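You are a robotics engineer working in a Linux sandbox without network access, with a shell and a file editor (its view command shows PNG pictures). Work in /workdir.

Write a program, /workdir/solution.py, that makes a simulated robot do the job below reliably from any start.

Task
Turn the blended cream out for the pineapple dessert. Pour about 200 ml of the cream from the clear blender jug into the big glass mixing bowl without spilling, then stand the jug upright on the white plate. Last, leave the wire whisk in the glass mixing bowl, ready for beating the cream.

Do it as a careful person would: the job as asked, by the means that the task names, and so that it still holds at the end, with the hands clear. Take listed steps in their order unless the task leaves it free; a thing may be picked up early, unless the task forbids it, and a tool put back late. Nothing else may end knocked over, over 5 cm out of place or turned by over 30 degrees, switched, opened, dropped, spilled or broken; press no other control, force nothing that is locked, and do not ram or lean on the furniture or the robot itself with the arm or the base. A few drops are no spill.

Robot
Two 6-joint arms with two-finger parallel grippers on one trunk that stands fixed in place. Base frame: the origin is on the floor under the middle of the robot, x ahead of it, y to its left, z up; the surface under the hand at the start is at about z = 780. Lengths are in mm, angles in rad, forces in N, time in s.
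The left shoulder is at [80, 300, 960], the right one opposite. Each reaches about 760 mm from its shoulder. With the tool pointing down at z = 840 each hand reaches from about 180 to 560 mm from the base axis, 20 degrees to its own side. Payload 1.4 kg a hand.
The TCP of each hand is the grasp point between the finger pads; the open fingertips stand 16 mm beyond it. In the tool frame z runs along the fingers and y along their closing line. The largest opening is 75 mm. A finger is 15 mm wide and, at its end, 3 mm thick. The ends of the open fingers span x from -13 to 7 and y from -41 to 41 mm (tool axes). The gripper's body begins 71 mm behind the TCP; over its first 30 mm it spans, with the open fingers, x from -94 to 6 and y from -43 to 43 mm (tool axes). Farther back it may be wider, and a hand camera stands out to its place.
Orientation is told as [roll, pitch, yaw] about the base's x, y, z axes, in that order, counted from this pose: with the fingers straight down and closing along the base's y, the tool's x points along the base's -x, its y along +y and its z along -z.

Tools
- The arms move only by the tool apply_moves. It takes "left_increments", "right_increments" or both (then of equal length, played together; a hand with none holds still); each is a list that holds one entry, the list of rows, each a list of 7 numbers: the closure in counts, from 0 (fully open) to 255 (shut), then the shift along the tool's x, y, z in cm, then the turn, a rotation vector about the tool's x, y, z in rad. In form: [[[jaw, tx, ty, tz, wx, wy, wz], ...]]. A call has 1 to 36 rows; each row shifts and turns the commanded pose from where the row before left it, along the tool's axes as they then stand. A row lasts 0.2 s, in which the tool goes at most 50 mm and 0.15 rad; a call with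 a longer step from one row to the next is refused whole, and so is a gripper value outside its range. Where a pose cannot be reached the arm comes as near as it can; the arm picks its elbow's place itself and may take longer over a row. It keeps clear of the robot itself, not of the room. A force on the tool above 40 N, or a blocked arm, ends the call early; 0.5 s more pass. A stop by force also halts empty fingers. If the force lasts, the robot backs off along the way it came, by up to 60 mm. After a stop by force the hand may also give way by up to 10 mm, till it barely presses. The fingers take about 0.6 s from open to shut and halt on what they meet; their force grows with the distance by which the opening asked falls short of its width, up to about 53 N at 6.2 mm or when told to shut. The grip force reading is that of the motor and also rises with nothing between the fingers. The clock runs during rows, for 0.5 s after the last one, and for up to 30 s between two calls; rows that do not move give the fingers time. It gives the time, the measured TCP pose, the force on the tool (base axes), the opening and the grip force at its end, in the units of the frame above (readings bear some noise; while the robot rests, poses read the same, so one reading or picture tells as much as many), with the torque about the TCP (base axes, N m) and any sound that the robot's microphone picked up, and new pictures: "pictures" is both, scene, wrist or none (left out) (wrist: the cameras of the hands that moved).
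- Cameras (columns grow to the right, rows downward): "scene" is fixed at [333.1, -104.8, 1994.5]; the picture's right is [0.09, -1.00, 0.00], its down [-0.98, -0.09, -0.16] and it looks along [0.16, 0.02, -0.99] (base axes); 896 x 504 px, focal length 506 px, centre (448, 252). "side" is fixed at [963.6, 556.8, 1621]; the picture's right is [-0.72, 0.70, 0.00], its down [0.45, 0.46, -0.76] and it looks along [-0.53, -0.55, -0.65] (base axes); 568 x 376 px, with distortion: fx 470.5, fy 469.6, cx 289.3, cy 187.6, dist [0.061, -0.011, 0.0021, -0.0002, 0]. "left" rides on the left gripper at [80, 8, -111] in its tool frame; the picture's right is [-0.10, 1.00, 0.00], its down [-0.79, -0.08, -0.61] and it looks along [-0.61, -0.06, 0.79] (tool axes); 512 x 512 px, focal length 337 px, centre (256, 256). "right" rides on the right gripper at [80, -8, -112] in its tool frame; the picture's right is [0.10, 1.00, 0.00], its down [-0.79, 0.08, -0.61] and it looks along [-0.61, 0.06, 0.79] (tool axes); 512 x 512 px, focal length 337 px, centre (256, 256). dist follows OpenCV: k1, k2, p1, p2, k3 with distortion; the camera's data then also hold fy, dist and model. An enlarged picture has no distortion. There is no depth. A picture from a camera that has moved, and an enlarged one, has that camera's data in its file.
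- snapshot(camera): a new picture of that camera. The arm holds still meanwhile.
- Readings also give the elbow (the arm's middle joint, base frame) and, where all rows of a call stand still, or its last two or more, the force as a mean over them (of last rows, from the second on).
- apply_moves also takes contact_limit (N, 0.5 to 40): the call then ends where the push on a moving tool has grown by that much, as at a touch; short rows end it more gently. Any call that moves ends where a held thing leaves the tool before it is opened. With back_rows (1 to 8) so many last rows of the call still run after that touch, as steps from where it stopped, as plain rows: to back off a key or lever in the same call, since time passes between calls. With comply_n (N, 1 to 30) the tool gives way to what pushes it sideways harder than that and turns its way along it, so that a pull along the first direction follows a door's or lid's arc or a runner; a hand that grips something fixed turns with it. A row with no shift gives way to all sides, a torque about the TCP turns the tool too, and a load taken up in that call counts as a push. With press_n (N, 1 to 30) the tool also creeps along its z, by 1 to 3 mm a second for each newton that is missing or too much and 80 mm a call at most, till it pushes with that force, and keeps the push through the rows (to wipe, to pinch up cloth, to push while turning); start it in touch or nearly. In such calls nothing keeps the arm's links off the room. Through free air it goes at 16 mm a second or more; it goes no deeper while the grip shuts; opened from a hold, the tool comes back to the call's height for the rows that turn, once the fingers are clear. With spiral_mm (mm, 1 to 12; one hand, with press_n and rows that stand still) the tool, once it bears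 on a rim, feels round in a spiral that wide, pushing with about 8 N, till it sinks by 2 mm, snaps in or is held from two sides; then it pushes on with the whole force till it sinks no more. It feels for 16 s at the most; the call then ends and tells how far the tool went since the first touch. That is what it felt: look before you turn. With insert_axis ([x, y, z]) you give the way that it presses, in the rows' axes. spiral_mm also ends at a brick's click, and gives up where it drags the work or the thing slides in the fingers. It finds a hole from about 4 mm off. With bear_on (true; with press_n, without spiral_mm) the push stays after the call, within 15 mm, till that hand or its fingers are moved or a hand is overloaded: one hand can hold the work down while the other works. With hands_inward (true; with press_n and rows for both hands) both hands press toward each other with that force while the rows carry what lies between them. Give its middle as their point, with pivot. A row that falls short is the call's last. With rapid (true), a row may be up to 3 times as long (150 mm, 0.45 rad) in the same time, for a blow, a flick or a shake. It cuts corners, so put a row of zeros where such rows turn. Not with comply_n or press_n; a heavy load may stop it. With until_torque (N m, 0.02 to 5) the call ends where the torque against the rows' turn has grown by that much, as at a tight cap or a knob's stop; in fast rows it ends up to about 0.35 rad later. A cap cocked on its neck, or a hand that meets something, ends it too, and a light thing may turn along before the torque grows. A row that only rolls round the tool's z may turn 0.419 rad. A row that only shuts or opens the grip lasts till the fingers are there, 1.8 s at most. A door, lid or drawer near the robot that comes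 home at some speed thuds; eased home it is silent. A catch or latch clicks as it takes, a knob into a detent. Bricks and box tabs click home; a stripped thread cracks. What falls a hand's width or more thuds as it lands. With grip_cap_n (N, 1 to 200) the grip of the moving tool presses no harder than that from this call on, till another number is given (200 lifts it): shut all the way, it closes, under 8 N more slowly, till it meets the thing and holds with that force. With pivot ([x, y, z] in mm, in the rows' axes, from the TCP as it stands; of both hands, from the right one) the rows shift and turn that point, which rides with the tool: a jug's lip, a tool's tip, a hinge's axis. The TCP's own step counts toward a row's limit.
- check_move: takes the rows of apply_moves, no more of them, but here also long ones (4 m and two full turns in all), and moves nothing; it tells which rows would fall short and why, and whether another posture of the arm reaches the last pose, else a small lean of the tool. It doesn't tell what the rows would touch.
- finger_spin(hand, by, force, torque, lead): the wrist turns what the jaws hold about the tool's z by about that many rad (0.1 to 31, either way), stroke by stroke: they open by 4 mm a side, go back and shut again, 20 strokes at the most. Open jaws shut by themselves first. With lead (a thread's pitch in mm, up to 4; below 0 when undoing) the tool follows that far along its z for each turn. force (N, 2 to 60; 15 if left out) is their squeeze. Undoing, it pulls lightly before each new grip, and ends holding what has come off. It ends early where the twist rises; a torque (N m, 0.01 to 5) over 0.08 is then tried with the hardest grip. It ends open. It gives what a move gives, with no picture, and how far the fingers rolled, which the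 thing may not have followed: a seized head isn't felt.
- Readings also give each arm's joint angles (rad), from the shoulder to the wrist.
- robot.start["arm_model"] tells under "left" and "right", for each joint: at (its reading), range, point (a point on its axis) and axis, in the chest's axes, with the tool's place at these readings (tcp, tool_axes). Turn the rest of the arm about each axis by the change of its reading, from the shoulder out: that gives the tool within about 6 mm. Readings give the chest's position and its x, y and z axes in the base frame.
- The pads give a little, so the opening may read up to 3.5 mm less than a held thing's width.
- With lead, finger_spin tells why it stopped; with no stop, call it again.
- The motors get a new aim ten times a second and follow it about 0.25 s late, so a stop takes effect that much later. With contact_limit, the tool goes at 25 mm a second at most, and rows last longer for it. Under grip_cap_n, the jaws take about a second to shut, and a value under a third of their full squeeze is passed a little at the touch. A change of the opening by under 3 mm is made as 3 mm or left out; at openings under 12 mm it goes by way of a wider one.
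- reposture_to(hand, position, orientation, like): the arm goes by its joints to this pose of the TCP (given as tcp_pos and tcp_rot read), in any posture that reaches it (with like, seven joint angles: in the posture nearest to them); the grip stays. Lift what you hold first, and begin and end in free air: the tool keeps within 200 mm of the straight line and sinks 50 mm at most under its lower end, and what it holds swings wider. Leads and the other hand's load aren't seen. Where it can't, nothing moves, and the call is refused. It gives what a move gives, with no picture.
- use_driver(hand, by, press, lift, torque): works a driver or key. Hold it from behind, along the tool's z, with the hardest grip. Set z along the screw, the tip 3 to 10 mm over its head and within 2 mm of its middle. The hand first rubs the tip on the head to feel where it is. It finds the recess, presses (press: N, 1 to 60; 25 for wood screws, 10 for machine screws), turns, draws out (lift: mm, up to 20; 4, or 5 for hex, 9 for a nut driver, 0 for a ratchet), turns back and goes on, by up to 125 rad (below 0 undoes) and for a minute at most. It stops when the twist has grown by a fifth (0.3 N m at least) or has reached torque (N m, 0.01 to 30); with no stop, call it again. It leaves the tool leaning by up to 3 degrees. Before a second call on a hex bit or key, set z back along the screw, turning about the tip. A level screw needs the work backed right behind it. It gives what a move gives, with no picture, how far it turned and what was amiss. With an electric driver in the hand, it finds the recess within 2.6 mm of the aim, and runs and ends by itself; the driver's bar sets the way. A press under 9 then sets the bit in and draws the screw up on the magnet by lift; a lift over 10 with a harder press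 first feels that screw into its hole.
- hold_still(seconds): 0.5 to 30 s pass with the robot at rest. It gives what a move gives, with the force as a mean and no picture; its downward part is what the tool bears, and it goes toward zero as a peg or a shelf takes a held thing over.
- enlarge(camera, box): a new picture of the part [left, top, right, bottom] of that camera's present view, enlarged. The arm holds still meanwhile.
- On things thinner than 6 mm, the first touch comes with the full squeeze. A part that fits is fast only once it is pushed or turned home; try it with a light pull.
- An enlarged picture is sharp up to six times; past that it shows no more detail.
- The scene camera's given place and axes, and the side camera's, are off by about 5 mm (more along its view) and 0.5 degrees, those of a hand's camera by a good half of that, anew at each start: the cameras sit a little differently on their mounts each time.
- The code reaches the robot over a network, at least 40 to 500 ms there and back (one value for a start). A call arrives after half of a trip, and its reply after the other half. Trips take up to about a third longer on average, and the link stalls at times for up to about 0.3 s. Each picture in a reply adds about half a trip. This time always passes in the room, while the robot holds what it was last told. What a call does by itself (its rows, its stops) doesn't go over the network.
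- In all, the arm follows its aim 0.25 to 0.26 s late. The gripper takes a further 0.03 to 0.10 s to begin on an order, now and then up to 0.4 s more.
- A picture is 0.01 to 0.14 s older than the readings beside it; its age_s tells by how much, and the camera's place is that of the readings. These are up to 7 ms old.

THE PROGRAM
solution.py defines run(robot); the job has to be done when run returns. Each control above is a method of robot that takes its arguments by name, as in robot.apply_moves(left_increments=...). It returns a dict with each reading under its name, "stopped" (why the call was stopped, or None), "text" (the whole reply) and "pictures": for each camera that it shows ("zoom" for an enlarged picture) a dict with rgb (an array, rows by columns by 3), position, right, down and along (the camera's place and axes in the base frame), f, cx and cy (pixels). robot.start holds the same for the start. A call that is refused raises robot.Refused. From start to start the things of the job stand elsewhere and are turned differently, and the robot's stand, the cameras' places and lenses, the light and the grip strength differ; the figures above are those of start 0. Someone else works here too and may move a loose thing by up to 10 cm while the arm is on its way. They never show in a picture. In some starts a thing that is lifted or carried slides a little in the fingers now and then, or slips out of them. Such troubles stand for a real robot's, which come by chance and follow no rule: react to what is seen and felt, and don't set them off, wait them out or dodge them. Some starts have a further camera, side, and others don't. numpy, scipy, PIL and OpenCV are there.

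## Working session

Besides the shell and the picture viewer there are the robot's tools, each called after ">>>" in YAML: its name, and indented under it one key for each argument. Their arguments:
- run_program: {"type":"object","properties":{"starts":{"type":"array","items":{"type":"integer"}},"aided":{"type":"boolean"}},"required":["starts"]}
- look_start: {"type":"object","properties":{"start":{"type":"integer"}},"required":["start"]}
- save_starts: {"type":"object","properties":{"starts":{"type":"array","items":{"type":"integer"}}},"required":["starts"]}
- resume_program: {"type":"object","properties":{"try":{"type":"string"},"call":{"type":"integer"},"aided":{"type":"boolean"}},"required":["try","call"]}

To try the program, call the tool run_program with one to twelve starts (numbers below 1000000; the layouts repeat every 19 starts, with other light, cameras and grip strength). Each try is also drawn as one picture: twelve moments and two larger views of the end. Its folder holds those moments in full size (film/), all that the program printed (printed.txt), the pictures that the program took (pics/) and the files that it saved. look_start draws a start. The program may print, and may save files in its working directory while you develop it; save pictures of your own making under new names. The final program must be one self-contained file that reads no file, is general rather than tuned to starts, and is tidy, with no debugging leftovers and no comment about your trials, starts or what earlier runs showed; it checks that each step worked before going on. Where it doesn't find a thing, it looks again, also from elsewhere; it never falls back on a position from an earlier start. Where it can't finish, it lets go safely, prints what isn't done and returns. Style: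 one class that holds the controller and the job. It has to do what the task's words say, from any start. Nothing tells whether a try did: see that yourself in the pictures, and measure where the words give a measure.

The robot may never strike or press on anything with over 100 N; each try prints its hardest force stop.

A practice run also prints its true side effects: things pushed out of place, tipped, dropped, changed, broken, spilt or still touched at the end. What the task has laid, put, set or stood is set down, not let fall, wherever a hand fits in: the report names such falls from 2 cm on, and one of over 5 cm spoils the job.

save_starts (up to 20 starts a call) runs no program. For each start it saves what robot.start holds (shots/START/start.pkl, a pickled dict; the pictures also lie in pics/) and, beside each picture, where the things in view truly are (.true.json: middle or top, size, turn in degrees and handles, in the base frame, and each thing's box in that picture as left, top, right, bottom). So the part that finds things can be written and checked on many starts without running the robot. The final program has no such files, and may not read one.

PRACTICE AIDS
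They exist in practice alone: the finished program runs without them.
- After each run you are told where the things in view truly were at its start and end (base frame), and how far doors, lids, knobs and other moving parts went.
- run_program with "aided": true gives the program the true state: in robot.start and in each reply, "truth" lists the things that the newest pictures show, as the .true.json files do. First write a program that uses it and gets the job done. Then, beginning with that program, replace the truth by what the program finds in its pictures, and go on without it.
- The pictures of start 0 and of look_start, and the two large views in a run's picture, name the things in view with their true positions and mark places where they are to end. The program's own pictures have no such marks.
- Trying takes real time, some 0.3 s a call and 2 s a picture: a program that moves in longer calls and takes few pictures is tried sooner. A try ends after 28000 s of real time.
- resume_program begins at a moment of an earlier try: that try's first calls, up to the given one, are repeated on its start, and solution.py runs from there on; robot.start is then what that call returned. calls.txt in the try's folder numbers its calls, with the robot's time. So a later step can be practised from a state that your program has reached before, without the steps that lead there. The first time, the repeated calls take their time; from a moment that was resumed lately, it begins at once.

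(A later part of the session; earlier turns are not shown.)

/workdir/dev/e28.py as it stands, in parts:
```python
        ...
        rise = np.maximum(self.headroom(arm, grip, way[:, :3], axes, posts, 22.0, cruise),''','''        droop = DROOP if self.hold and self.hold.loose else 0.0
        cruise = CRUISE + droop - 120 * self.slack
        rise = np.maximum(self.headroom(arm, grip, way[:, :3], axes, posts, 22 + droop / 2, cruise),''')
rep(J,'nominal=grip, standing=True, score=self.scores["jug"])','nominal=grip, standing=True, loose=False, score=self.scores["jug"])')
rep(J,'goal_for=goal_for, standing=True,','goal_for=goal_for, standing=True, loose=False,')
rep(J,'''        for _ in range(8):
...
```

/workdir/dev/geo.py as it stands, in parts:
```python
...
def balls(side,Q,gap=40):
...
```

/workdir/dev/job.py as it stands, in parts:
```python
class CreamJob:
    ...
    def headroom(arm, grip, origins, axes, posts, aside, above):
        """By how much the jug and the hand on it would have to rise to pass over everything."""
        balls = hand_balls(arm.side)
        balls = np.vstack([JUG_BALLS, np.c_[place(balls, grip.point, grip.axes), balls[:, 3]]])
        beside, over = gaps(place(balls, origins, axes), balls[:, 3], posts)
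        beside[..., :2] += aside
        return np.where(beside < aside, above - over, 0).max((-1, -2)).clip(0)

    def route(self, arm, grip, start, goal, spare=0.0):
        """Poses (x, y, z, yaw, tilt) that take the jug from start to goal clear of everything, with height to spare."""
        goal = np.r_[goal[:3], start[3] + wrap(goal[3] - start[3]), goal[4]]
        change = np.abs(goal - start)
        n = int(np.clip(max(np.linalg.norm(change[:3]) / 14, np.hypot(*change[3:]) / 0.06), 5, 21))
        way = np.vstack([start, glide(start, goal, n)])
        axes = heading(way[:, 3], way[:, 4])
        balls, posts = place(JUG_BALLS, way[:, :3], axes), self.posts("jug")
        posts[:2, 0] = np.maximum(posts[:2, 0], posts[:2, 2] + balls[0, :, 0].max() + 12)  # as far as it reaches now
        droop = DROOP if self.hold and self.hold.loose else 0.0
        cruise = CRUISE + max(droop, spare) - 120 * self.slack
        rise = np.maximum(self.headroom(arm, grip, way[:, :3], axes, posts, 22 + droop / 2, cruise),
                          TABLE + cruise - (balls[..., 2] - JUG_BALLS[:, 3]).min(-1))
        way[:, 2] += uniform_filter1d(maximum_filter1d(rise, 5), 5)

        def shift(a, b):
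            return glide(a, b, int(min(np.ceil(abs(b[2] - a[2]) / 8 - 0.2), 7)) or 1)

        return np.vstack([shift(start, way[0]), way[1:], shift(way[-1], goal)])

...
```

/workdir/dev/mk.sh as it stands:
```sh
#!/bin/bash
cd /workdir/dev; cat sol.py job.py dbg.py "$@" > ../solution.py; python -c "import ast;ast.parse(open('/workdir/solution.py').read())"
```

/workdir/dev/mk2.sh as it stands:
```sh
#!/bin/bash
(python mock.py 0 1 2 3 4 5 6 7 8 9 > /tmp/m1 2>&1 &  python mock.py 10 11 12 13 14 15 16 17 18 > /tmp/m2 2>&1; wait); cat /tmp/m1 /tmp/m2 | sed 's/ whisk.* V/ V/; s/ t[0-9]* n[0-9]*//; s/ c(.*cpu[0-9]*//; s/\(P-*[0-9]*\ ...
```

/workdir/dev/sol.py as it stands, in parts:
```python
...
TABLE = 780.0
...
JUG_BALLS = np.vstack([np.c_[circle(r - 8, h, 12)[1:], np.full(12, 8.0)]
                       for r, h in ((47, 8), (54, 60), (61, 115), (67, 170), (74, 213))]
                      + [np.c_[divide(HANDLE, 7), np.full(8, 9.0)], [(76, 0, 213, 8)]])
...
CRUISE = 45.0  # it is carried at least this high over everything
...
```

```bash
cd /workdir/dev; cp sol.py sol_078.py; cp job.py job_078.py; python - <<'E'
s=open('job.py').read()
old='''        cruise = CRUISE + max(droop, spare) - 120 * self.slack
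        rise = np.maximum(self.headroom(arm, grip, way[:, :3], axes, posts, 22 + droop / 2, cruise),
                          TABLE + cruise - (balls[..., 2] - JUG_BALLS[:, 3]).min(-1))
'''
new='''        cruise = CRUISE + droop - 120 * self.slack
        over = self.headroom(arm, grip, way[:, :3], axes, posts, 22 + droop / 2, cruise + max(spare - droop, 0))
        rise = np.maximum(over, TABLE + cruise - (balls[..., 2] - JUG_BALLS[:, 3]).min(-1))
'''
assert old in s
s=s.replace(old,new)
old='''"""Poses (x, y, z, yaw, tilt) that take the jug from start to goal clear of everything, with height to spare."""'''
new='''"""Poses (x, y, z, yaw, tilt) that take the jug from start to goal, with height to spare over other things."""'''
assert old in s
s=s.replace(old,new)
open('job.py','w').write(s)
E
./mk2.sh | grep -v V7; sed -n 1,140p sol.py
```

```text
"""Pour 200 ml of cream from the blender jug into the glass bowl, stand the jug on the plate
and leave the whisk in the bowl.

Things are found by laying their outlines over the camera pictures. The arms are steered in joint
space, with the sag of their soft joints under the jug's weight added to every command.
Lengths are in mm, angles in rad, forces in N, volumes in ml.
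"""
import re
from contextlib import suppress
from functools import partial
from itertools import product
from types import SimpleNamespace

import cv2
import numpy as np
from scipy.ndimage import maximum_filter1d, uniform_filter1d
from scipy.spatial.transform import Rotation

TABLE = 780.0
PORTION = 200.0
UP = np.array([0.0, 0.0, 1.0])

# ---------------------------------------------------------------- arms

SIDES = {"left": 1, "right": -1}
POINTING_DOWN = np.diag([-1.0, 1.0, -1.0])
LOWER = np.array([-2.583, -1.536, 0.36, -1.536, -1.536, -2.059])
UPPER = np.array([2.583, 2.059, 3.054, 1.536, 1.536, 2.059])
UPPER_ARM, FOREARM, ELBOW_BEND, WRIST, HAND_Z, HAND_X = 264.0, 252.2, 0.2402, 74.0, 166.3, 44.0
STIFFNESS = np.array([80.0, 80.0, 80.0, 10.0, 10.0, 10.0])  # N m per rad
MAX_SAG = 70.0  # a call that ends with the tool much farther from its command counts as blocked
MAX_SLACK = 0.14  # how much of the margin to the joints' limits a plan may give up
PARKED = np.array([0.0, -0.35, 1.45, 1.45, 0.0, 0.0])
RAISED = np.array([0.0, -0.4, 1.5, 0.5, 0.0, 0.0])
OPEN, AJAR, NARROW, SHUT = 0, 120, 153, 255  # closures for gaps of 75, 40, 30 and 0 mm


def turn(vector):
    return Rotation.from_rotvec(vector).as_matrix()


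def turn_vector(R):
    return Rotation.from_matrix(R).as_rotvec()


def heading(yaw, tilt=0.0):
    """Axes turned about the vertical by yaw, with their x then dipped by tilt."""
    return turn(np.multiply.outer(yaw, UP)) @ turn(np.multiply.outer(tilt, [0.0, 1.0, 0.0]))


def yaw_of(R):
    return np.arctan2(-R[0, 1], R[1, 1])


def tilt_of(R):
    return np.arctan2(-R[2, 0], R[2, 2])


def wrap(angle):
    return (angle + np.pi) % (2 * np.pi) - np.pi


def ease(n):
    t = np.arange(1, n + 1) / n
    return t * t * (3 - 2 * t)


def glide(start, goal, n):
    """n rows that go smoothly from start to goal."""
    return start + np.outer(ease(n), goal - start)


def hasten(rows, n):
    """The same motion in no more than n rows."""
    times = np.linspace(0, len(rows) - 1, min(n, len(rows)))
    return np.stack([np.interp(times, np.arange(len(rows)), column) for column in rows.T], 1)


def forward(side, q):
    """Joint angles (..., 6) -> TCP, tool axes, a point on each joint and each joint's axis."""
    q1, q2, q3, q4, q5, q6 = np.moveaxis(np.asarray(q, float)[..., None], -2, 0)
    out = np.concatenate([np.cos(q1), np.sin(q1), 0 * q1], -1)
    across = np.cross(UP, out)

    def link(angle):
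        return np.sin(angle) * out + np.cos(angle) * UP

    base = np.array([60.0, 300.0 * side, 960.0]) + 0 * out
    shoulder = base + 20 * out
    elbow = shoulder + UPPER_ARM * link(q2)
    wrist = elbow + FOREARM * link(q2 + q3 - ELBOW_BEND)
    pitch = q2 + q3 + q4
    hand = wrist + WRIST * link(pitch)
    under = link(pitch + np.pi / 2)
    z = link(pitch) * np.cos(q5) + across * np.sin(q5)
    x = under * np.cos(q6) + np.cross(z, under) * np.sin(q6)
    return (hand + HAND_Z * z + HAND_X * x, np.stack([x, np.cross(z, x), z], -1),
            np.stack([base, shoulder, elbow, wrist, hand, hand], -2),
            np.stack([UP + 0 * out, across, across, across, -under, z], -2))


def inverse(side, p, R):
    """TCP and tool axes -> joint angles and how far they are from a limit or from full stretch."""
    x, z = R[..., :, 0], R[..., :, 2]
    hand = p - HAND_Z * z - HAND_X * x - [60.0, 300.0 * side, 960.0]
    q1 = np.arctan2(hand[..., 1], hand[..., 0])
    out = np.stack([np.cos(q1), np.sin(q1), 0 * q1], -1)
    q5 = np.arcsin(np.clip((z * np.cross(UP, out)).sum(-1), -1, 1))
    pitch = wrap(np.arctan2((z * out).sum(-1), z[..., 2]) - np.pi / 2) + np.pi / 2
    under = np.cos(pitch)[..., None] * out - np.sin(pitch)[..., None] * UP
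    q6 = np.arctan2((np.cross(under, x) * z).sum(-1), (under * x).sum(-1))
    reach = np.hypot(hand[..., 0], hand[..., 1]) - 20 - WRIST * np.sin(pitch)
    height = hand[..., 2] - WRIST * np.cos(pitch)
    span = np.hypot(reach, height)
    cosine = (span ** 2 - UPPER_ARM ** 2 - FOREARM ** 2) / (2 * UPPER_ARM * FOREARM)
    bend = np.arccos(np.clip(cosine, -1, 0.98))
    q2 = np.arctan2(reach, height) - np.arctan2(FOREARM * np.sin(bend), UPPER_ARM + FOREARM * np.cos(bend))
    q3 = bend + ELBOW_BEND
    q = np.stack([q1, q2, q3, pitch - q2 - q3, q5, q6], -1)
    return q, np.minimum(np.minimum(q - LOWER, UPPER - q).min(-1), (UPPER_ARM + FOREARM + 7 - span) / 120)


def counter_sag(side, q, weight, centre):
    """Joint angles to command so that the arm stands at q with a weight at centre (tool axes)."""
    p, R, points, axes = forward(side, q)
    lever = ((p + R @ centre)[..., None, :] - points) / 1000
    return q + np.cross(axes, lever)[..., 2] * np.asarray(weight)[..., None] / STIFFNESS


def hand_balls(side):
    """Balls (x, y, z, radius in tool axes) that enclose a hand and its camera."""
    pairs = [(-3, 22, 8, 9), (-10, 25, -12, 16), (-20, 29, -38, 22), (-22, 34, -58, 22), (-66, 34, -58, 22),
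             (-20, 30, -85, 28), (-68, 30, -85, 28)]
    return np.array([(x, s * y, z, r) for x, y, z, r in pairs for s in (1, -1)]
                    + [(-44, 0, -125, 36), (-44, 0, -166, 45), (-95, 0, -166, 35), (80, 8 * side, -114, 15),
                       (40, 0, -120, 14)], float)


def place(points, origin, R):
    return origin[..., None, :] + points[:, :3] @ np.swapaxes(R, -1, -2)
```

```bash
cd /workdir/dev; cat dbg.py f3.py; cat w10.py; cat lg.sh
```

```text
# ======== development logging ========
import pickle, time, traceback, os
np.set_printoptions(linewidth=200, suppress=True, precision=1)
LOG = open('log.txt', 'w')
def log(*a):
    print(*a, file=LOG); LOG.flush()
class Counted:
    def __init__(s, robot, n=0): s.r = robot; s.n = n; s.start = robot.start; s.Refused = robot.Refused; s.last = robot.start; s.truth = {}; s.note(robot.start)
    def note(s, r):
        t = r.get('truth')
        if t:
            for x in (t['things'] if isinstance(t, dict) else t): s.truth[x['name']] = x
    def __getattr__(s, k):
        f = getattr(s.r, k)
        def g(**kw):
            s.n += 1; r = f(**kw); s.last = r if 'time' in r else s.last; s.note(r)
            if r.get('stopped'): log('  !! call', s.n, 'stopped:', r['stopped'])
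            for line in r.get('text', '').split('\n'):
                if 'sound' in line.lower() or 'hear' in line.lower() or 'short' in line.lower(): log('  ~~ call', s.n, line[:200])
            return r
        return g
NAMES = dict(jug='blender jug', bowl='glass mixing bowl', plate='side plate', whisk='whisk')
def fp(o, R): return '(%.0f %.0f %.0f y%.1f t%.1f s%.1f)' % (*o, np.degrees(yaw_of(R)), np.degrees(tilt_of(R)), np.degrees(np.arcsin(R[2, 1])))
def show(a):
    if isinstance(a, SimpleNamespace):
        if hasattr(a, 'side'): return a.name
        if hasattr(a, 'merit'): return show(a.pose) + ' m%.2f' % a.merit
        if hasattr(a, 'score'): return fp(a.origin, a.R) + ' %.3f' % a.score
        if hasattr(a, 'point'):
            return next((f'{n}{k}' for n in ('HANDLE_GRIPS', 'PLAIN_GRIPS', 'RIM_GRIPS', 'WHISK_GRIPS') for k, g in enumerate(globals().get(n, [])) if g is a), 'grip')
    if isinstance(a, np.ndarray):
        if a.shape == (5,): return '[%.0f %.0f %.0f y%.1f t%.1f]' % (*a[:3], *np.degrees(a[3:]))
        if a.size > 6: return '<%s>' % 'x'.join(map(str, a.shape))
        return str(np.round(a, 2).tolist())
    if isinstance(a, (tuple, list)): return '(' + ', '.join(map(show, a)) + ')'
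    if isinstance(a, (float, np.floating)): return '%.2f' % a
    if callable(a): return getattr(a, '__name__', 'fn')
    return str(a)[:60]
NEST = [0]
def traced(name):
    f = getattr(CreamJob, name, None)
    if f is None: return
    if isinstance(CreamJob.__dict__[name], staticmethod): f = (lambda f0: lambda self, *a, **k: f0(*a, **k))(f)
    def g(self, *a, **k):
        log('  ' * NEST[0] + f'[{self.robot.n}|{self.robot.last.get("time", 0):.0f}s] {name}', *map(show, a))
        NEST[0] += 1
        try: r = f(self, *a, **k)
        except RuntimeError as e:
            if NEST[0] == 1: log('  !! RAISED', e)
            raise
        finally: NEST[0] -= 1
        if r is not None: log('  ' * NEST[0] + f'  {name} ->', show(r))
        return r
    g.__name__ = name
    setattr(CreamJob, name, g)
for _n in TRACE if 'TRACE' in globals() else ('see_swung whisk_swing carry_whisk tie_hanging right_jug no_plan search scan view_jug in_bowl gauge take_jug turn_jug set_down let_go carry fetch_jug reach_for pour_to pour_cream measure_cream plan_whisk measure_standing take_whisk put_back lay_whisk place_jug place_whisk recover give_up').split(): traced(_n)
_fit = fit
FITS = []
def fit(picture, outline, origin, R, spread, rng, tries=6000, keep=3, pivot=None):
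    r = _fit(picture, outline, origin, R, spread, rng, tries, keep, pivot)
    name = next((n for n, t in THINGS.items() if t.outline is outline), '?')
    cam = 'wrist' if picture['position'][2] < 1500 and picture['position'][0] < 800 and picture['rgb'].shape[0] == picture['rgb'].shape[1] else 'fixed'
    d = R.T @ (r.origin - origin)
    if keep == 1: return r
    log('  ' * NEST[0] + f'[{JOB[0].robot.n}] fit {name} {picture["camera"]}', show(r), 'd', np.round(d), np.round(np.degrees(turn_vector(R.T @ r.R)), 1))
    FITS.append((JOB[0].robot.n, name, origin, R, spread, r.origin, r.R, r.score, JOB[0].robot.truth.get(NAMES.get(name)), {k: picture[k] for k in ('f', 'cx', 'cy', 'position')})); pickle.dump(FITS, open('fits.pkl', 'wb'))
    return r
_play = CreamJob.play
def play(self, arm, path, load=None, jaw=None):
    ok = _play(self, arm, path, load, jaw)
    if VERBOSE or not ok or arm.load or (self.pose(arm)[0][2] < 1000 and len(path) and arm.aim is not None):
        p, R = self.pose(arm); a, B = forward(arm.side, arm.aim)[:2]
        log('  ' * NEST[0] + f'[{self.robot.n}] {arm.name} at', np.round(p), 'err', np.round(p - a), np.round(np.degrees(turn_vector(R @ B.T)), 1), 'lag %.0f' % np.linalg.norm(p - arm.command[0]), 'gap', self.gap(arm), 'F', self.reading[arm.name + '_contact_force'])
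    return ok
CreamJob.play = play
JOB = [None]; VERBOSE = False
def checkpoint(job, tag):
    d = {k: v for k, v in job.__dict__.items() if k not in ('robot',)}
    pickle.dump(d, open(f'ck_{tag}.pkl', 'wb')); log('CHECKPOINT', tag, 'call', job.robot.n)
def restore(robot, path):
    job = CreamJob.__new__(CreamJob); job.__dict__.update(pickle.load(open(path, 'rb'))); job.robot = Counted(robot); JOB[0] = job
    return job
def begin(robot):
    JOB[0] = CreamJob(Counted(robot)); return JOB[0]
def guarded(f):
    def run(robot):
        try: f(robot)
        except Exception: log(traceback.format_exc()); print('EXC')
    return run

_mc = CreamJob.measure_cream
def measure_cream(self, jugs, up=None):
    jugs = list(jugs)
    if len(jugs) > 1: log('   each', [show(_mc(self, [j], up)) for j in jugs])
    return _mc(self, jugs, up)
CreamJob.measure_cream = measure_cream
_ach=CreamJob.achieve
def achieve(self,step):
    r=_ach(self,step); checkpoint(self,step.__name__); return r
CreamJob.achieve=achieve
@guarded
def run(robot):
    j=begin(robot); j.run()
    if not j.hold:
        global PORTION; PORTION=0
        v=j.measure_standing(); log('FINAL keep',j.keep,'wedge',j.volume,'upright',v); print('poured', j.keep+200-v)
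    import resource; log('PEAK MB',resource.getrusage(0).ru_maxrss//1024)
exec(open('u2.py').read())
import re
for d in sorted(glob.glob('/workdir/runs/0[3-7]*')):
    run=d.split('/')[-1]
    if int(run[:3])<36: continue
    try: F=pickle.load(open(d+'/fits.pkl','rb')); L=open(d+'/log.txt').read().split('\n')
    except Exception: continue
    held=False; p=None; base=None; out=[]; takes=0; zs=[]
    def flush():
        if len(zs)>1 and grip!='R' and max(zs[1:])-zs[0]>30: out.append(f'{grip}@{t0}:'+','.join('%.0f'%(z-zs[0]) for z in zs[1:4])+'..%.0f'%(zs[-1]-zs[0]))
    for l in L:
        m=re.search(r'\[(\d+)\] \w+ at \[([^\]]*)\]',l)
        if m: p=np.array([float(x) for x in m[2].split()])
        if '] take_jug' in l: flush(); zs=[]; held='reach'; takes+=1; grip=l.split()[-1][0]; t0=re.search(r'\[(\d+)',l)[1]
        elif 'reach_for -> True' in l and held=='reach': held=True
        elif '] let_go' in l: flush(); zs=[]; held=False
        elif held is True and re.search(r'\] fit jug',l):
            n=int(re.search(r'\[(\d+)\]',l)[1]); f=[f for f in F if f[0]==n][-1]
            if f[7]>.24: zs.append((f[6].T@(p-f[5]))[2])
    print(run[:3],run[9:],takes,*out)
#!/bin/bash
# lg.sh RUN FROM TO : compact log lines between calls
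awk -v a=$2 -v b=$3 '{ if (match($0,/\[[0-9]+[]|]/)) n=substr($0,RSTART+1,RLENGTH-2)+0; if (n>=a && n<=b) print }' /workdir/runs/$1/log.txt | sed 's/  */ /g; s/\. / /g; s/\.\]/]/g' | cut -c1-${4:-150}
```

```bash
cd /workdir/dev; ./mk.sh f3.py
```

```text
(no output)
```

>>> run_program:
  starts: [4001,4011,4015,4024,4030,4049,4028,4029,4031,4032,4033,4034]

```text
start 4001: the program ran to its end; ended at 460 s after 215 calls; force stops 0; side effects: none; picture: runs/079_start4001/film.png
truly, at the start (base frame, mm): blender jug middle [680.0, 70.0, 891.0], turned 175.0 degrees; glass mixing bowl middle [620.0, -170.0, 830.0], turned -90.0 degrees; side plate middle [494.0, 347.0, 790.0], turned -74.0 degrees; whisk middle [460.0, 20.0, 807.0], turned -90.0 degrees; teaspoon middle [792.0, 274.0, 834.0], turned -75.0 degrees; small black cup middle [798.0, 245.0, 808.0], turned -90.0 degrees; drinking glass middle [808.0, -140.0, 826.0], turned -90.0 degrees
truly, at the end (base frame, mm): blender jug middle [500.0, 360.0, 897.0], turned -94.0 degrees; glass mixing bowl middle [620.0, -170.0, 830.0], turned -90.0 degrees; side plate middle [494.0, 347.0, 790.0], turned -74.0 degrees; whisk middle [632.0, -120.0, 870.0], turned -95.0 degrees
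truly, parts that move: blender speed dial turns from 0 (shut) to 135 (open) degrees: 0 at the start, 0 to 0 on the way, 0 at the end; pulse button slides from 0 (shut) to 3 (open) mm: -0 at the start, -0 to -0 on the way, -0 at the end; jug safety pin slides from 0 (shut) to 5 (open) mm: -0 at the start, -0 to -0 on the way, -0 at the end
The cream is poured (about 200 ml), the jug stands on the plate and the whisk lies in the bowl.
poured 212.0

start 4011: the program ran to its end; ended at 737 s after 326 calls; force stops 0; side effects: none; picture: runs/079_start4011/film.png
truly, at the start (base frame, mm): blender jug middle [688.0, -39.0, 891.0], turned 9.0 degrees; glass mixing bowl middle [620.0, -270.0, 830.0], turned -90.0 degrees; side plate middle [570.0, 210.0, 790.0], turned -90.0 degrees; whisk middle [460.0, -80.0, 807.0], turned -90.0 degrees; filler cap middle [765.0, 450.0, 801.0], turned -70.0 degrees; blender lid middle [765.0, 450.0, 792.0], turned -70.0 degrees; drinking glass middle [808.0, -240.0, 826.0], turned -90.0 degrees; teaspoon middle [792.0, 174.0, 834.0], turned -75.0 degrees; small black cup middle [798.0, 145.0, 808.0], turned -90.0 degrees
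truly, at the end (base frame, mm): blender jug middle [565.0, 177.0, 897.0], turned 58.0 degrees; glass mixing bowl middle [620.0, -270.0, 830.0], turned -90.0 degrees; side plate middle [570.0, 210.0, 790.0], turned -90.0 degrees; whisk middle [645.0, -322.0, 858.0], turned 108.0 degrees
truly, parts that move: blender speed dial turns from 0 (shut) to 135 (open) degrees: 0 at the start, 0 to 0 on the way, 0 at the end; jug safety pin slides from 0 (shut) to 5 (open) mm: -0 at the start, -0 to -0 on the way, -0 at the end; pulse button slides from 0 (shut) to 3 (open) mm: -0 at the start, -0 to -0 on the way, -0 at the end
The cream is poured (about 208 ml), the jug stands on the plate and the whisk lies in the bowl.
poured 200.0

start 4015: the program ran to its end; ended at 353 s after 170 calls; force stops 0; side effects: none; picture: runs/079_start4015/film.png
truly, at the start (base frame, mm): blender jug middle [590.0, -31.0, 891.0], turned -66.0 degrees; glass mixing bowl middle [530.0, -377.0, 830.0], turned 166.0 degrees; side plate middle [481.0, 249.0, 790.0], turned 165.0 degrees; whisk middle [410.0, -80.0, 807.0], turned -90.0 degrees; filler cap middle [715.0, 450.0, 801.0], turned -70.0 degrees; blender lid middle [715.0, 450.0, 792.0], turned -70.0 degrees; drinking glass middle [758.0, -240.0, 826.0], turned -90.0 degrees; teaspoon middle [742.0, 174.0, 834.0], turned -75.0 degrees; small black cup middle [748.0, 145.0, 808.0], turned -90.0 degrees; blender speed dial middle [757.0, -41.0, 857.0], turned to 0.0 degrees (shut 0.0, open 135.0)
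truly, at the end (base frame, mm): blender jug middle [465.0, 244.0, 897.0], turned 16.0 degrees; glass mixing bowl middle [530.0, -377.0, 830.0], turned 166.0 degrees; side plate middle [481.0, 249.0, 790.0], turned 165.0 degrees; whisk middle [551.0, -424.0, 870.0], turned 109.0 degrees
truly, parts that move: blender speed dial turns from 0 (shut) to 135 (open) degrees: 0 at the start, 0 to 0 on the way, 0 at the end
The cream is poured (about 200 ml), the jug stands on the plate and the whisk lies in the bowl.
poured 198.0

start 4024: the program ran to its end; ended at 874 s after 367 calls; force stops 0; side effects: none; picture: runs/079_start4024/film.png
truly, at the start (base frame, mm): blender jug middle [562.0, -2.0, 891.0], turned 112.0 degrees; glass mixing bowl middle [565.0, -343.0, 830.0], turned -8.0 degrees; side plate middle [461.0, 344.0, 790.0], turned -82.0 degrees; whisk middle [410.0, -30.0, 807.0], turned -90.0 degrees; teaspoon middle [742.0, 224.0, 834.0], turned -75.0 degrees; small black cup middle [748.0, 195.0, 808.0], turned -90.0 degrees; drinking glass middle [758.0, -190.0, 826.0], turned -90.0 degrees; filler cap middle [715.0, 500.0, 801.0], turned -70.0 degrees; blender lid middle [715.0, 500.0, 792.0], turned -70.0 degrees
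truly, at the end (base frame, mm): blender jug middle [469.0, 326.0, 897.0], turned 122.0 degrees; glass mixing bowl middle [561.0, -338.0, 830.0], turned -10.0 degrees; side plate middle [461.0, 344.0, 790.0], turned -82.0 degrees; whisk middle [580.0, -377.0, 873.0], turned 115.0 degrees
truly, parts that move: blender speed dial turns from 0 (shut) to 135 (open) degrees: 0 at the start, 0 to 0 on the way, 0 at the end; pulse button slides from 0 (shut) to 3 (open) mm: -0 at the start, -0 to -0 on the way, -0 at the end; jug safety pin slides from 0 (shut) to 5 (open) mm: -0 at the start, -0 to -0 on the way, -0 at the end
The cream is poured (about 196 ml), the jug stands on the plate and the whisk lies in the bowl.
poured 202.0

start 4030: the program ran to its end; ended at 454 s after 193 calls; force stops 0; side effects: none; picture: runs/079_start4030/film.png
truly, at the start (base frame, mm): blender jug middle [688.0, -39.0, 891.0], turned 9.0 degrees; glass mixing bowl middle [620.0, -270.0, 830.0], turned -90.0 degrees; side plate middle [570.0, 210.0, 790.0], turned -90.0 degrees; whisk middle [460.0, -80.0, 807.0], turned -90.0 degrees; filler cap middle [765.0, 450.0, 801.0], turned -70.0 degrees; blender lid middle [765.0, 450.0, 792.0], turned -70.0 degrees; drinking glass middle [808.0, -240.0, 826.0], turned -90.0 degrees; teaspoon middle [792.0, 174.0, 834.0], turned -75.0 degrees; small black cup middle [798.0, 145.0, 808.0], turned -90.0 degrees
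truly, at the end (base frame, mm): blender jug middle [567.0, 188.0, 897.0], turned 70.0 degrees; glass mixing bowl middle [620.0, -270.0, 830.0], turned -90.0 degrees; side plate middle [570.0, 210.0, 790.0], turned -90.0 degrees; whisk middle [643.0, -318.0, 869.0], turned 102.0 degrees
truly, parts that move: blender speed dial turns from 0 (shut) to 135 (open) degrees: 0 at the start, 0 to 0 on the way, 0 at the end; jug safety pin slides from 0 (shut) to 5 (open) mm: -0 at the start, -0 to -0 on the way, -0 at the end
The cream is poured (about 196 ml), the jug stands on the plate and the whisk lies in the bowl.
poured 198.0

start 4049: the program ran to its end; ended at 442 s after 205 calls; force stops 0; side effects: none; picture: runs/079_start4049/film.png
truly, at the start (base frame, mm): blender jug middle [688.0, -39.0, 891.0], turned 9.0 degrees; glass mixing bowl middle [620.0, -270.0, 830.0], turned -90.0 degrees; side plate middle [570.0, 210.0, 790.0], turned -90.0 degrees; whisk middle [460.0, -80.0, 807.0], turned -90.0 degrees; filler cap middle [765.0, 450.0, 801.0], turned -70.0 degrees; blender lid middle [765.0, 450.0, 792.0], turned -70.0 degrees; drinking glass middle [808.0, -240.0, 826.0], turned -90.0 degrees; teaspoon middle [792.0, 174.0, 834.0], turned -75.0 degrees; small black cup middle [798.0, 145.0, 808.0], turned -90.0 degrees
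truly, at the end (base frame, mm): blender jug middle [567.0, 190.0, 897.0], turned 78.0 degrees; glass mixing bowl middle [620.0, -270.0, 830.0], turned -90.0 degrees; side plate middle [570.0, 210.0, 790.0], turned -90.0 degrees; whisk middle [638.0, -320.0, 869.0], turned 103.0 degrees
truly, parts that move: blender speed dial turns from 0 (shut) to 135 (open) degrees: 0 at the start, 0 to 0 on the way, 0 at the end; pulse button slides from 0 (shut) to 3 (open) mm: -0 at the start, -0 to -0 on the way, -0 at the end; jug safety pin slides from 0 (shut) to 5 (open) mm: -0 at the start, -0 to -0 on the way, -0 at the end
The cream is poured (about 198 ml), the jug stands on the plate and the whisk lies in the bowl.
poured 205.0

start 4028: the program ran to its end; ended at 356 s after 170 calls; force stops 0; side effects: none; picture: runs/079_start4028/film.png
truly, at the start (base frame, mm): blender jug middle [615.0, -49.0, 891.0], turned -38.0 degrees; glass mixing bowl middle [581.0, -351.0, 830.0], turned 175.0 degrees; side plate middle [468.0, 302.0, 790.0], turned 151.0 degrees; whisk middle [372.0, -78.0, 807.0], turned -91.0 degrees; filler cap middle [715.0, 450.0, 801.0], turned -70.0 degrees; blender lid middle [715.0, 450.0, 792.0], turned -70.0 degrees; drinking glass middle [758.0, -240.0, 826.0], turned -90.0 degrees; teaspoon middle [742.0, 174.0, 834.0], turned -75.0 degrees; small black cup middle [748.0, 145.0, 808.0], turned -90.0 degrees; blender speed dial middle [757.0, -41.0, 857.0], turned to 0.0 degrees (shut 0.0, open 135.0)
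truly, at the end (base frame, mm): blender jug middle [441.0, 282.0, 897.0], turned 17.0 degrees; glass mixing bowl middle [581.0, -351.0, 830.0], turned 175.0 degrees; side plate middle [468.0, 302.0, 790.0], turned 151.0 degrees; whisk middle [604.0, -398.0, 869.0], turned 108.0 degrees
truly, parts that move: blender speed dial turns from 0 (shut) to 135 (open) degrees: 0 at the start, 0 to 0 on the way, 0 at the end; pulse button slides from 0 (shut) to 3 (open) mm: -0 at the start, -0 to -0 on the way, -0 at the end; jug safety pin slides from 0 (shut) to 5 (open) mm: -0 at the start, -0 to -0 on the way, -0 at the end
The cream is poured (about 201 ml), the jug stands on the plate and the whisk lies in the bowl.
poured 211.0

start 4029: the program ran to its end; ended at 399 s after 177 calls; force stops 0; side effects: none; picture: runs/079_start4029/film.png
truly, at the start (base frame, mm): blender jug middle [624.0, -42.0, 891.0], turned -5.0 degrees; glass mixing bowl middle [563.0, -398.0, 830.0], turned -176.0 degrees; side plate middle [494.0, 236.0, 790.0], turned -89.0 degrees; whisk middle [446.0, -65.0, 807.0], turned 89.0 degrees; filler cap middle [765.0, 450.0, 801.0], turned -70.0 degrees; blender lid middle [765.0, 450.0, 792.0], turned -70.0 degrees; drinking glass middle [808.0, -240.0, 826.0], turned -90.0 degrees; teaspoon middle [792.0, 174.0, 834.0], turned -75.0 degrees; small black cup middle [798.0, 145.0, 808.0], turned -90.0 degrees
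truly, at the end (base frame, mm): blender jug middle [474.0, 214.0, 897.0], turned 21.0 degrees; glass mixing bowl middle [563.0, -398.0, 830.0], turned -176.0 degrees; side plate middle [494.0, 236.0, 790.0], turned -89.0 degrees; whisk middle [541.0, -447.0, 867.0], turned 66.0 degrees
truly, parts that move: blender speed dial turns from 0 (shut) to 135 (open) degrees: 0 at the start, 0 to 0 on the way, 0 at the end; pulse button slides from 0 (shut) to 3 (open) mm: -0 at the start, -0 to -0 on the way, -0 at the end; jug safety pin slides from 0 (shut) to 5 (open) mm: -0 at the start, -0 to -0 on the way, -0 at the end
The cream is poured (about 201 ml), the jug stands on the plate and the whisk lies in the bowl.
poured 201.0

start 4031: the program ran to its end; ended at 588 s after 301 calls; force stops 0; side effects: none; picture: runs/079_start4031/film.png
truly, at the start (base frame, mm): blender jug middle [618.0, -21.0, 891.0], turned -1.0 degrees; glass mixing bowl middle [627.0, -265.0, 830.0], turned -2.0 degrees; side plate middle [533.0, 309.0, 790.0], turned -178.0 degrees; whisk middle [441.0, -139.0, 807.0], turned -98.0 degrees; filler cap middle [765.0, 450.0, 801.0], turned -70.0 degrees; blender lid middle [765.0, 450.0, 792.0], turned -70.0 degrees; drinking glass middle [808.0, -240.0, 826.0], turned -90.0 degrees; teaspoon middle [792.0, 174.0, 834.0], turned -75.0 degrees; small black cup middle [798.0, 145.0, 808.0], turned -90.0 degrees
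truly, at the end (base frame, mm): blender jug middle [544.0, 288.0, 897.0], turned 124.0 degrees; glass mixing bowl middle [627.0, -265.0, 830.0], turned -2.0 degrees; side plate middle [533.0, 309.0, 790.0], turned -178.0 degrees; whisk middle [643.0, -313.0, 869.0], turned 107.0 degrees
truly, parts that move: blender speed dial turns from 0 (shut) to 135 (open) degrees: 0 at the start, 0 to 0 on the way, 0 at the end; pulse button slides from 0 (shut) to 3 (open) mm: -0 at the start, -0 to -0 on the way, -0 at the end
The cream is poured (about 205 ml), the jug stands on the plate and the whisk lies in the bowl.
poured 200.0

start 4032: the program ran to its end; ended at 439 s after 184 calls; force stops 0; side effects: none; picture: runs/079_start4032/film.png
truly, at the start (base frame, mm): blender jug middle [624.0, -20.0, 891.0], turned 76.0 degrees; glass mixing bowl middle [550.0, -405.0, 830.0], turned 15.0 degrees; side plate middle [482.0, 248.0, 790.0], turned -104.0 degrees; whisk middle [410.0, -80.0, 807.0], turned -90.0 degrees; filler cap middle [715.0, 450.0, 801.0], turned -70.0 degrees; blender lid middle [715.0, 450.0, 792.0], turned -70.0 degrees; drinking glass middle [758.0, -240.0, 826.0], turned -90.0 degrees; teaspoon middle [742.0, 174.0, 834.0], turned -75.0 degrees; small black cup middle [748.0, 145.0, 808.0], turned -90.0 degrees; blender speed dial middle [757.0, -41.0, 857.0], turned to 0.0 degrees (shut 0.0, open 135.0); pulse button middle [763.0, -46.0, 818.0], slid to -0.0 (shut 0.0, open 3.0)
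truly, at the end (base frame, mm): blender jug middle [480.0, 223.0, 897.0], turned 93.0 degrees; glass mixing bowl middle [550.0, -405.0, 830.0], turned 15.0 degrees; side plate middle [482.0, 248.0, 790.0], turned -104.0 degrees; whisk middle [532.0, -455.0, 866.0], turned 68.0 degrees
truly, parts that move: blender speed dial turns from 0 (shut) to 135 (open) degrees: 0 at the start, 0 to 0 on the way, 0 at the end; pulse button slides from 0 (shut) to 3 (open) mm: -0 at the start, -0 to -0 on the way, -0 at the end; jug safety pin slides from 0 (shut) to 5 (open) mm: -0 at the start, -0 to -0 on the way, -0 at the end
The cream is poured (about 207 ml), the jug stands on the plate and the whisk lies in the bowl.
poured 208.0

start 4033: the program ran to its end; ended at 390 s after 196 calls; force stops 0; side effects: none; picture: runs/079_start4033/film.png
truly, at the start (base frame, mm): blender jug middle [638.0, 4.0, 891.0], turned -79.0 degrees; glass mixing bowl middle [583.0, -256.0, 830.0], turned 177.0 degrees; side plate middle [457.0, 320.0, 790.0], turned -130.0 degrees; whisk middle [410.0, -30.0, 807.0], turned -90.0 degrees; teaspoon middle [742.0, 224.0, 834.0], turned -75.0 degrees; small black cup middle [748.0, 195.0, 808.0], turned -90.0 degrees; filler cap middle [715.0, 500.0, 801.0], turned -70.0 degrees; drinking glass middle [758.0, -190.0, 826.0], turned -90.0 degrees; blender lid middle [715.0, 500.0, 792.0], turned -70.0 degrees
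truly, at the end (base frame, mm): blender jug middle [440.0, 307.0, 897.0], turned 23.0 degrees; glass mixing bowl middle [583.0, -256.0, 830.0], turned 177.0 degrees; side plate middle [457.0, 320.0, 790.0], turned -130.0 degrees; whisk middle [564.0, -307.0, 867.0], turned 74.0 degrees
truly, parts that move: blender speed dial turns from 0 (shut) to 135 (open) degrees: 0 at the start, 0 to 0 on the way, 0 at the end; pulse button slides from 0 (shut) to 3 (open) mm: -0 at the start, -0 to -0 on the way, -0 at the end
The cream is poured (about 208 ml), the jug stands on the plate and the whisk lies in the bowl.
poured 214.0

start 4034: the program ran to its end; ended at 359 s after 170 calls; force stops 0; side effects: none; picture: runs/079_start4034/film.png
truly, at the start (base frame, mm): blender jug middle [590.0, -31.0, 891.0], turned -66.0 degrees; glass mixing bowl middle [530.0, -377.0, 830.0], turned 166.0 degrees; side plate middle [481.0, 249.0, 790.0], turned 165.0 degrees; whisk middle [410.0, -80.0, 807.0], turned -90.0 degrees; filler cap middle [715.0, 450.0, 801.0], turned -70.0 degrees; blender lid middle [715.0, 450.0, 792.0], turned -70.0 degrees; drinking glass middle [758.0, -240.0, 826.0], turned -90.0 degrees; teaspoon middle [742.0, 174.0, 834.0], turned -75.0 degrees; small black cup middle [748.0, 145.0, 808.0], turned -90.0 degrees; blender speed dial middle [757.0, -41.0, 857.0], turned to 0.0 degrees (shut 0.0, open 135.0); pulse button middle [763.0, -46.0, 818.0], slid to -0.0 (shut 0.0, open 3.0)
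truly, at the end (base frame, mm): blender jug middle [459.0, 245.0, 897.0], turned 9.0 degrees; glass mixing bowl middle [529.0, -378.0, 830.0], turned 168.0 degrees; side plate middle [481.0, 249.0, 790.0], turned 165.0 degrees; whisk middle [548.0, -426.0, 869.0], turned 114.0 degrees
truly, parts that move: blender speed dial turns from 0 (shut) to 135 (open) degrees: 0 at the start, 0 to 0 on the way, 0 at the end; pulse button slides from 0 (shut) to 3 (open) mm: -0 at the start, -0 to -0 on the way, -0 at the end; jug safety pin slides from 0 (shut) to 5 (open) mm: -0 at the start, -0 to -0 on the way, -0 at the end
The cream is poured (about 198 ml), the jug stands on the plate and the whisk lies in the bowl.
poured 206.0
```

```bash
cd /workdir/dev; for d in ../runs/079_*; do echo $d; grep -E "RAISED|!! call|~~" $d/log.txt | cut -c1-170; done; python w10.py | grep ^079
```

```text
../runs/079_start4001
../runs/079_start4011
  !! RAISED the jug has slid or swung round in the fingers
  !! call 98 stopped: stopped in row 35 (right hand): the arm was blocked; the commanded pose is now the measured one
  !! RAISED the arm with the jug was stopped
  ~~ call 226 right hand out of reach, approached as far as the arm can: row 26 (row 26: the arm is stretched; short by 5.0 mm and 0.017 rad)
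  !! call 264 stopped: stopped in row 12 (right hand): the held thing left the tool; the commanded pose is now the measured one
  !! RAISED the whisk has slipped out of the fingers
../runs/079_start4015
../runs/079_start4024
  ~~ call 63 right hand out of reach, approached as far as the arm can: row 1 (row 1: the arm can't take that pose from this posture; short by 0.0 mm and 0.052 rad)
  ~~ call 72 right hand out of reach, approached as far as the arm can: row 3 (row 3: joint 4 at its end (1 is at the shoulder); short by 3.0 mm and 0.017 rad)
  ~~ call 73 right hand out of reach, approached as far as the arm can: row 1 (row 1: joint 4 at its end (1 is at the shoulder); short by 3.0 mm and 0.017 rad)
  !! RAISED the jug has slid or swung round in the fingers
  !! call 126 stopped: stopped in row 25 (right hand): the arm was blocked; the commanded pose is now the measured one
  !! RAISED the arm with the jug was stopped
  ~~ call 140 right hand out of reach, approached as far as the arm can: row 1 (row 1: the arm can't take that pose from this posture; short by 0.0 mm and 0.07 rad)
  !! RAISED the jug has slid or swung round in the fingers
  ~~ call 230 right hand out of reach, approached as far as the arm can: row 1 (row 1: the arm can't take that pose from this posture; short by 0.0 mm and 0.07 rad)
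  !! call 306 stopped: stopped in row 8 (right hand): the held thing left the tool; the commanded pose is now the measured one
  !! RAISED the whisk has slipped out of the fingers
../runs/079_start4028
../runs/079_start4029
../runs/079_start4030
../runs/079_start4031
  !! call 210 stopped: stopped in row 9 (right hand): the held thing left the tool; the commanded pose is now the measured one
  !! RAISED the whisk has slipped out of the fingers
  !! call 240 stopped: stopped in row 8 (right hand): the held thing left the tool; the commanded pose is now the measured one
  !! RAISED the whisk has slipped out of the fingers
../runs/079_start4032
  !! RAISED the whisk has been moved
../runs/079_start4033
  !! RAISED the whisk has been moved
../runs/079_start4034
../runs/079_start4049
079 4001 2
079 4011 4
079 4015 1
079 4024 4
079 4028 1
079 4029 1
079 4030 2
079 4031 3
079 4032 1
079 4033 1
079 4034 1
079 4049 2
```

View /workdir/runs/079_start4011/film.png

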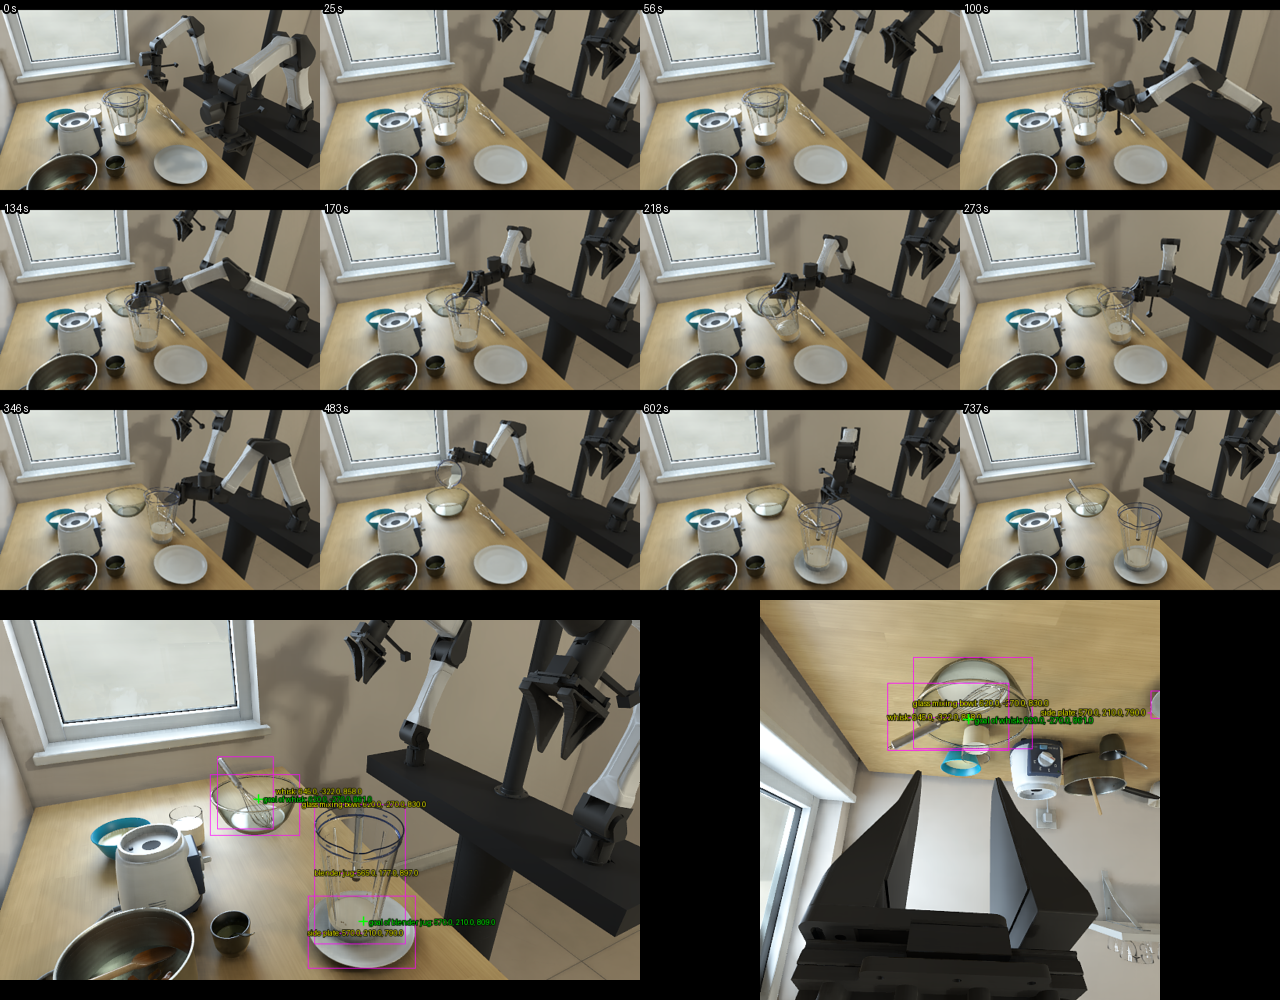

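```bash
cd /workdir/dev; for r in 079_start4032 079_start4033; do echo == $r; grep -n -B14 -A6 "RAISED" ../runs/$r/log.txt | sed 's/  */ /g' | cut -c1-150; done
```

```text
== 079_start4032
184- [132] fit bowl side (552 -416 781 y-0.0 t-0.2 s0.1) 0.257 d [ 0. -0. 1.] [ 0.1 -0.2 0. ]
185- [132|306s] take_whisk
186- [133] fit whisk side (413 -92 799 y-89.9 t-4.2 s0.2) 0.520 d [ 0. 0. -0.] [ 0.2 -0. -0.3]
187- [133|306s] plan_whisk
188- plan_whisk -> (right, WHISK_GRIPS5, bowl_goal)
189- [133|306s] reach_for right WHISK_GRIPS5
190- [134] right at [413. -32. 936.] err [ 1. -3. 5.] [-0.2 -0.3 -0.6] lag 6 gap 39.4 F [2.5, 1.4, 2.0]
191- [135] right at [415. -28. 900.] err [ 3. -2. 8.] [ 0.2 -0.9 -0.5] lag 9 gap 39.4 F [1.1, 0.4, 2.1]
192- [136] fit near whisk right (405 -66 798 y-88.9 t-4.4 s0.2) 0.494 d [-26. -7. 0.] [ 0.2 -0.3 1. ]
193- [137] right at [404. 13. 849.] err [ 1. -2. 5.] [0.2 0. 0. ] lag 5 gap 39.4 F [-1.9, -1.8, 0.8]
194- [138] fit near whisk right (403 -67 800 y-88.1 t-4.9 s-0.1) 0.067 d [ 1. -2. 0.] [-0. -0.7 0.8]
195- [139] right at [401. -0. 883.] err [-3. -0. -9.] [-0.7 1. -0.1] lag 9 gap 39.4 F [0.0, 0.6, -1.0]
196- [140] right at [402. -3. 924.] err [-2. 0. -8.] [-0.7 0.8 -0.2] lag 8 gap 39.4 F [-0.2, -0.8, -2.5]
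197- reach_for -> False
198: !! RAISED the whisk has been moved
199-[141|336s] place_whisk
200- [142] fit bowl side (552 -416 781 y0.1 t-0.2 s0.1) 0.258 d [ 0. -0. 1.] [ 0.1 -0.2 0.1]
201- [142|336s] take_whisk
202- [143] fit whisk side (429 -148 800 y-89.1 t-3.6 s0.2) 0.474 d [56. 16. -4.] [0.3 0.6 0.8]
203- [143|336s] plan_whisk
204- plan_whisk -> (right, WHISK_GRIPS12, bowl_goal)
== 079_start4033
204- [144] fit bowl scene (568 -254 781 y0.0 t-0.2 s-0.2) 0.235 d [ 0. -0. 1.] [-0.2 -0.2 0. ]
205- [144|271s] take_whisk
206- [145] fit whisk scene (393 -30 800 y-89.2 t-3.9 s0.1) 0.537 d [ 0. -0. 0.] [0.1 0.3 0. ]
207- [145|271s] plan_whisk
208- plan_whisk -> (right, WHISK_GRIPS5, bowl_goal)
209- [145|271s] reach_for right WHISK_GRIPS5
210- [146] right at [392. 30. 936.] err [ 0. -4. 5.] [-0.1 -0. -0.6] lag 6 gap 39.5 F [-3.0, -4.2, -1.3]
211- [147] right at [395. 36. 901.] err [3. 0. 9.] [ 0.5 -0.5 -0.4] lag 10 gap 39.5 F [2.4, 1.9, 3.3]
212- [148] fit near whisk right (411 -12 798 y-88.4 t-3.9 s0.3) 0.522 d [-18. 19. -0.] [0.3 0.3 0.7]
213- [149] right at [411. 66. 849.] err [ 2. -3. 5.] [ 0.1 -0.2 -0.1] lag 6 gap 39.5 F [-9.9, -10.2, -1.1]
214- [150] fit near whisk right (422 -18 795 y-88.0 t-3.8 s-0.1) 0.166 d [ 6. 10. -5.] [-0.1 0.4 0.4]
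215- [151] right at [408. 54. 882.] err [ -2. -1. -10.] [-1. 0.9 -0.1] lag 10 gap 39.5 F [0.2, 2.1, -1.7]
216- [152] right at [409. 53. 935.] err [-1. 1. 4.] [ 0. -0.3 -0. ] lag 4 gap 39.5 F [-7.1, -6.4, -3.3]
217- reach_for -> False
218: !! RAISED the whisk has been moved
219-[153|300s] place_whisk
220- [154] fit bowl scene (567 -254 781 y0.5 t0.0 s-0.0) 0.234 d [-0. -0. 1.] [-0. 0. -0.1]
221- [154|300s] take_whisk
222- [155] fit whisk scene (406 -80 800 y-89.1 t-4.1 s0.6) 0.519 d [50. 12. -4.] [0.6 0.1 0. ]
223- [155|300s] plan_whisk
224- plan_whisk -> (right, WHISK_GRIPS12, bowl_goal)
```

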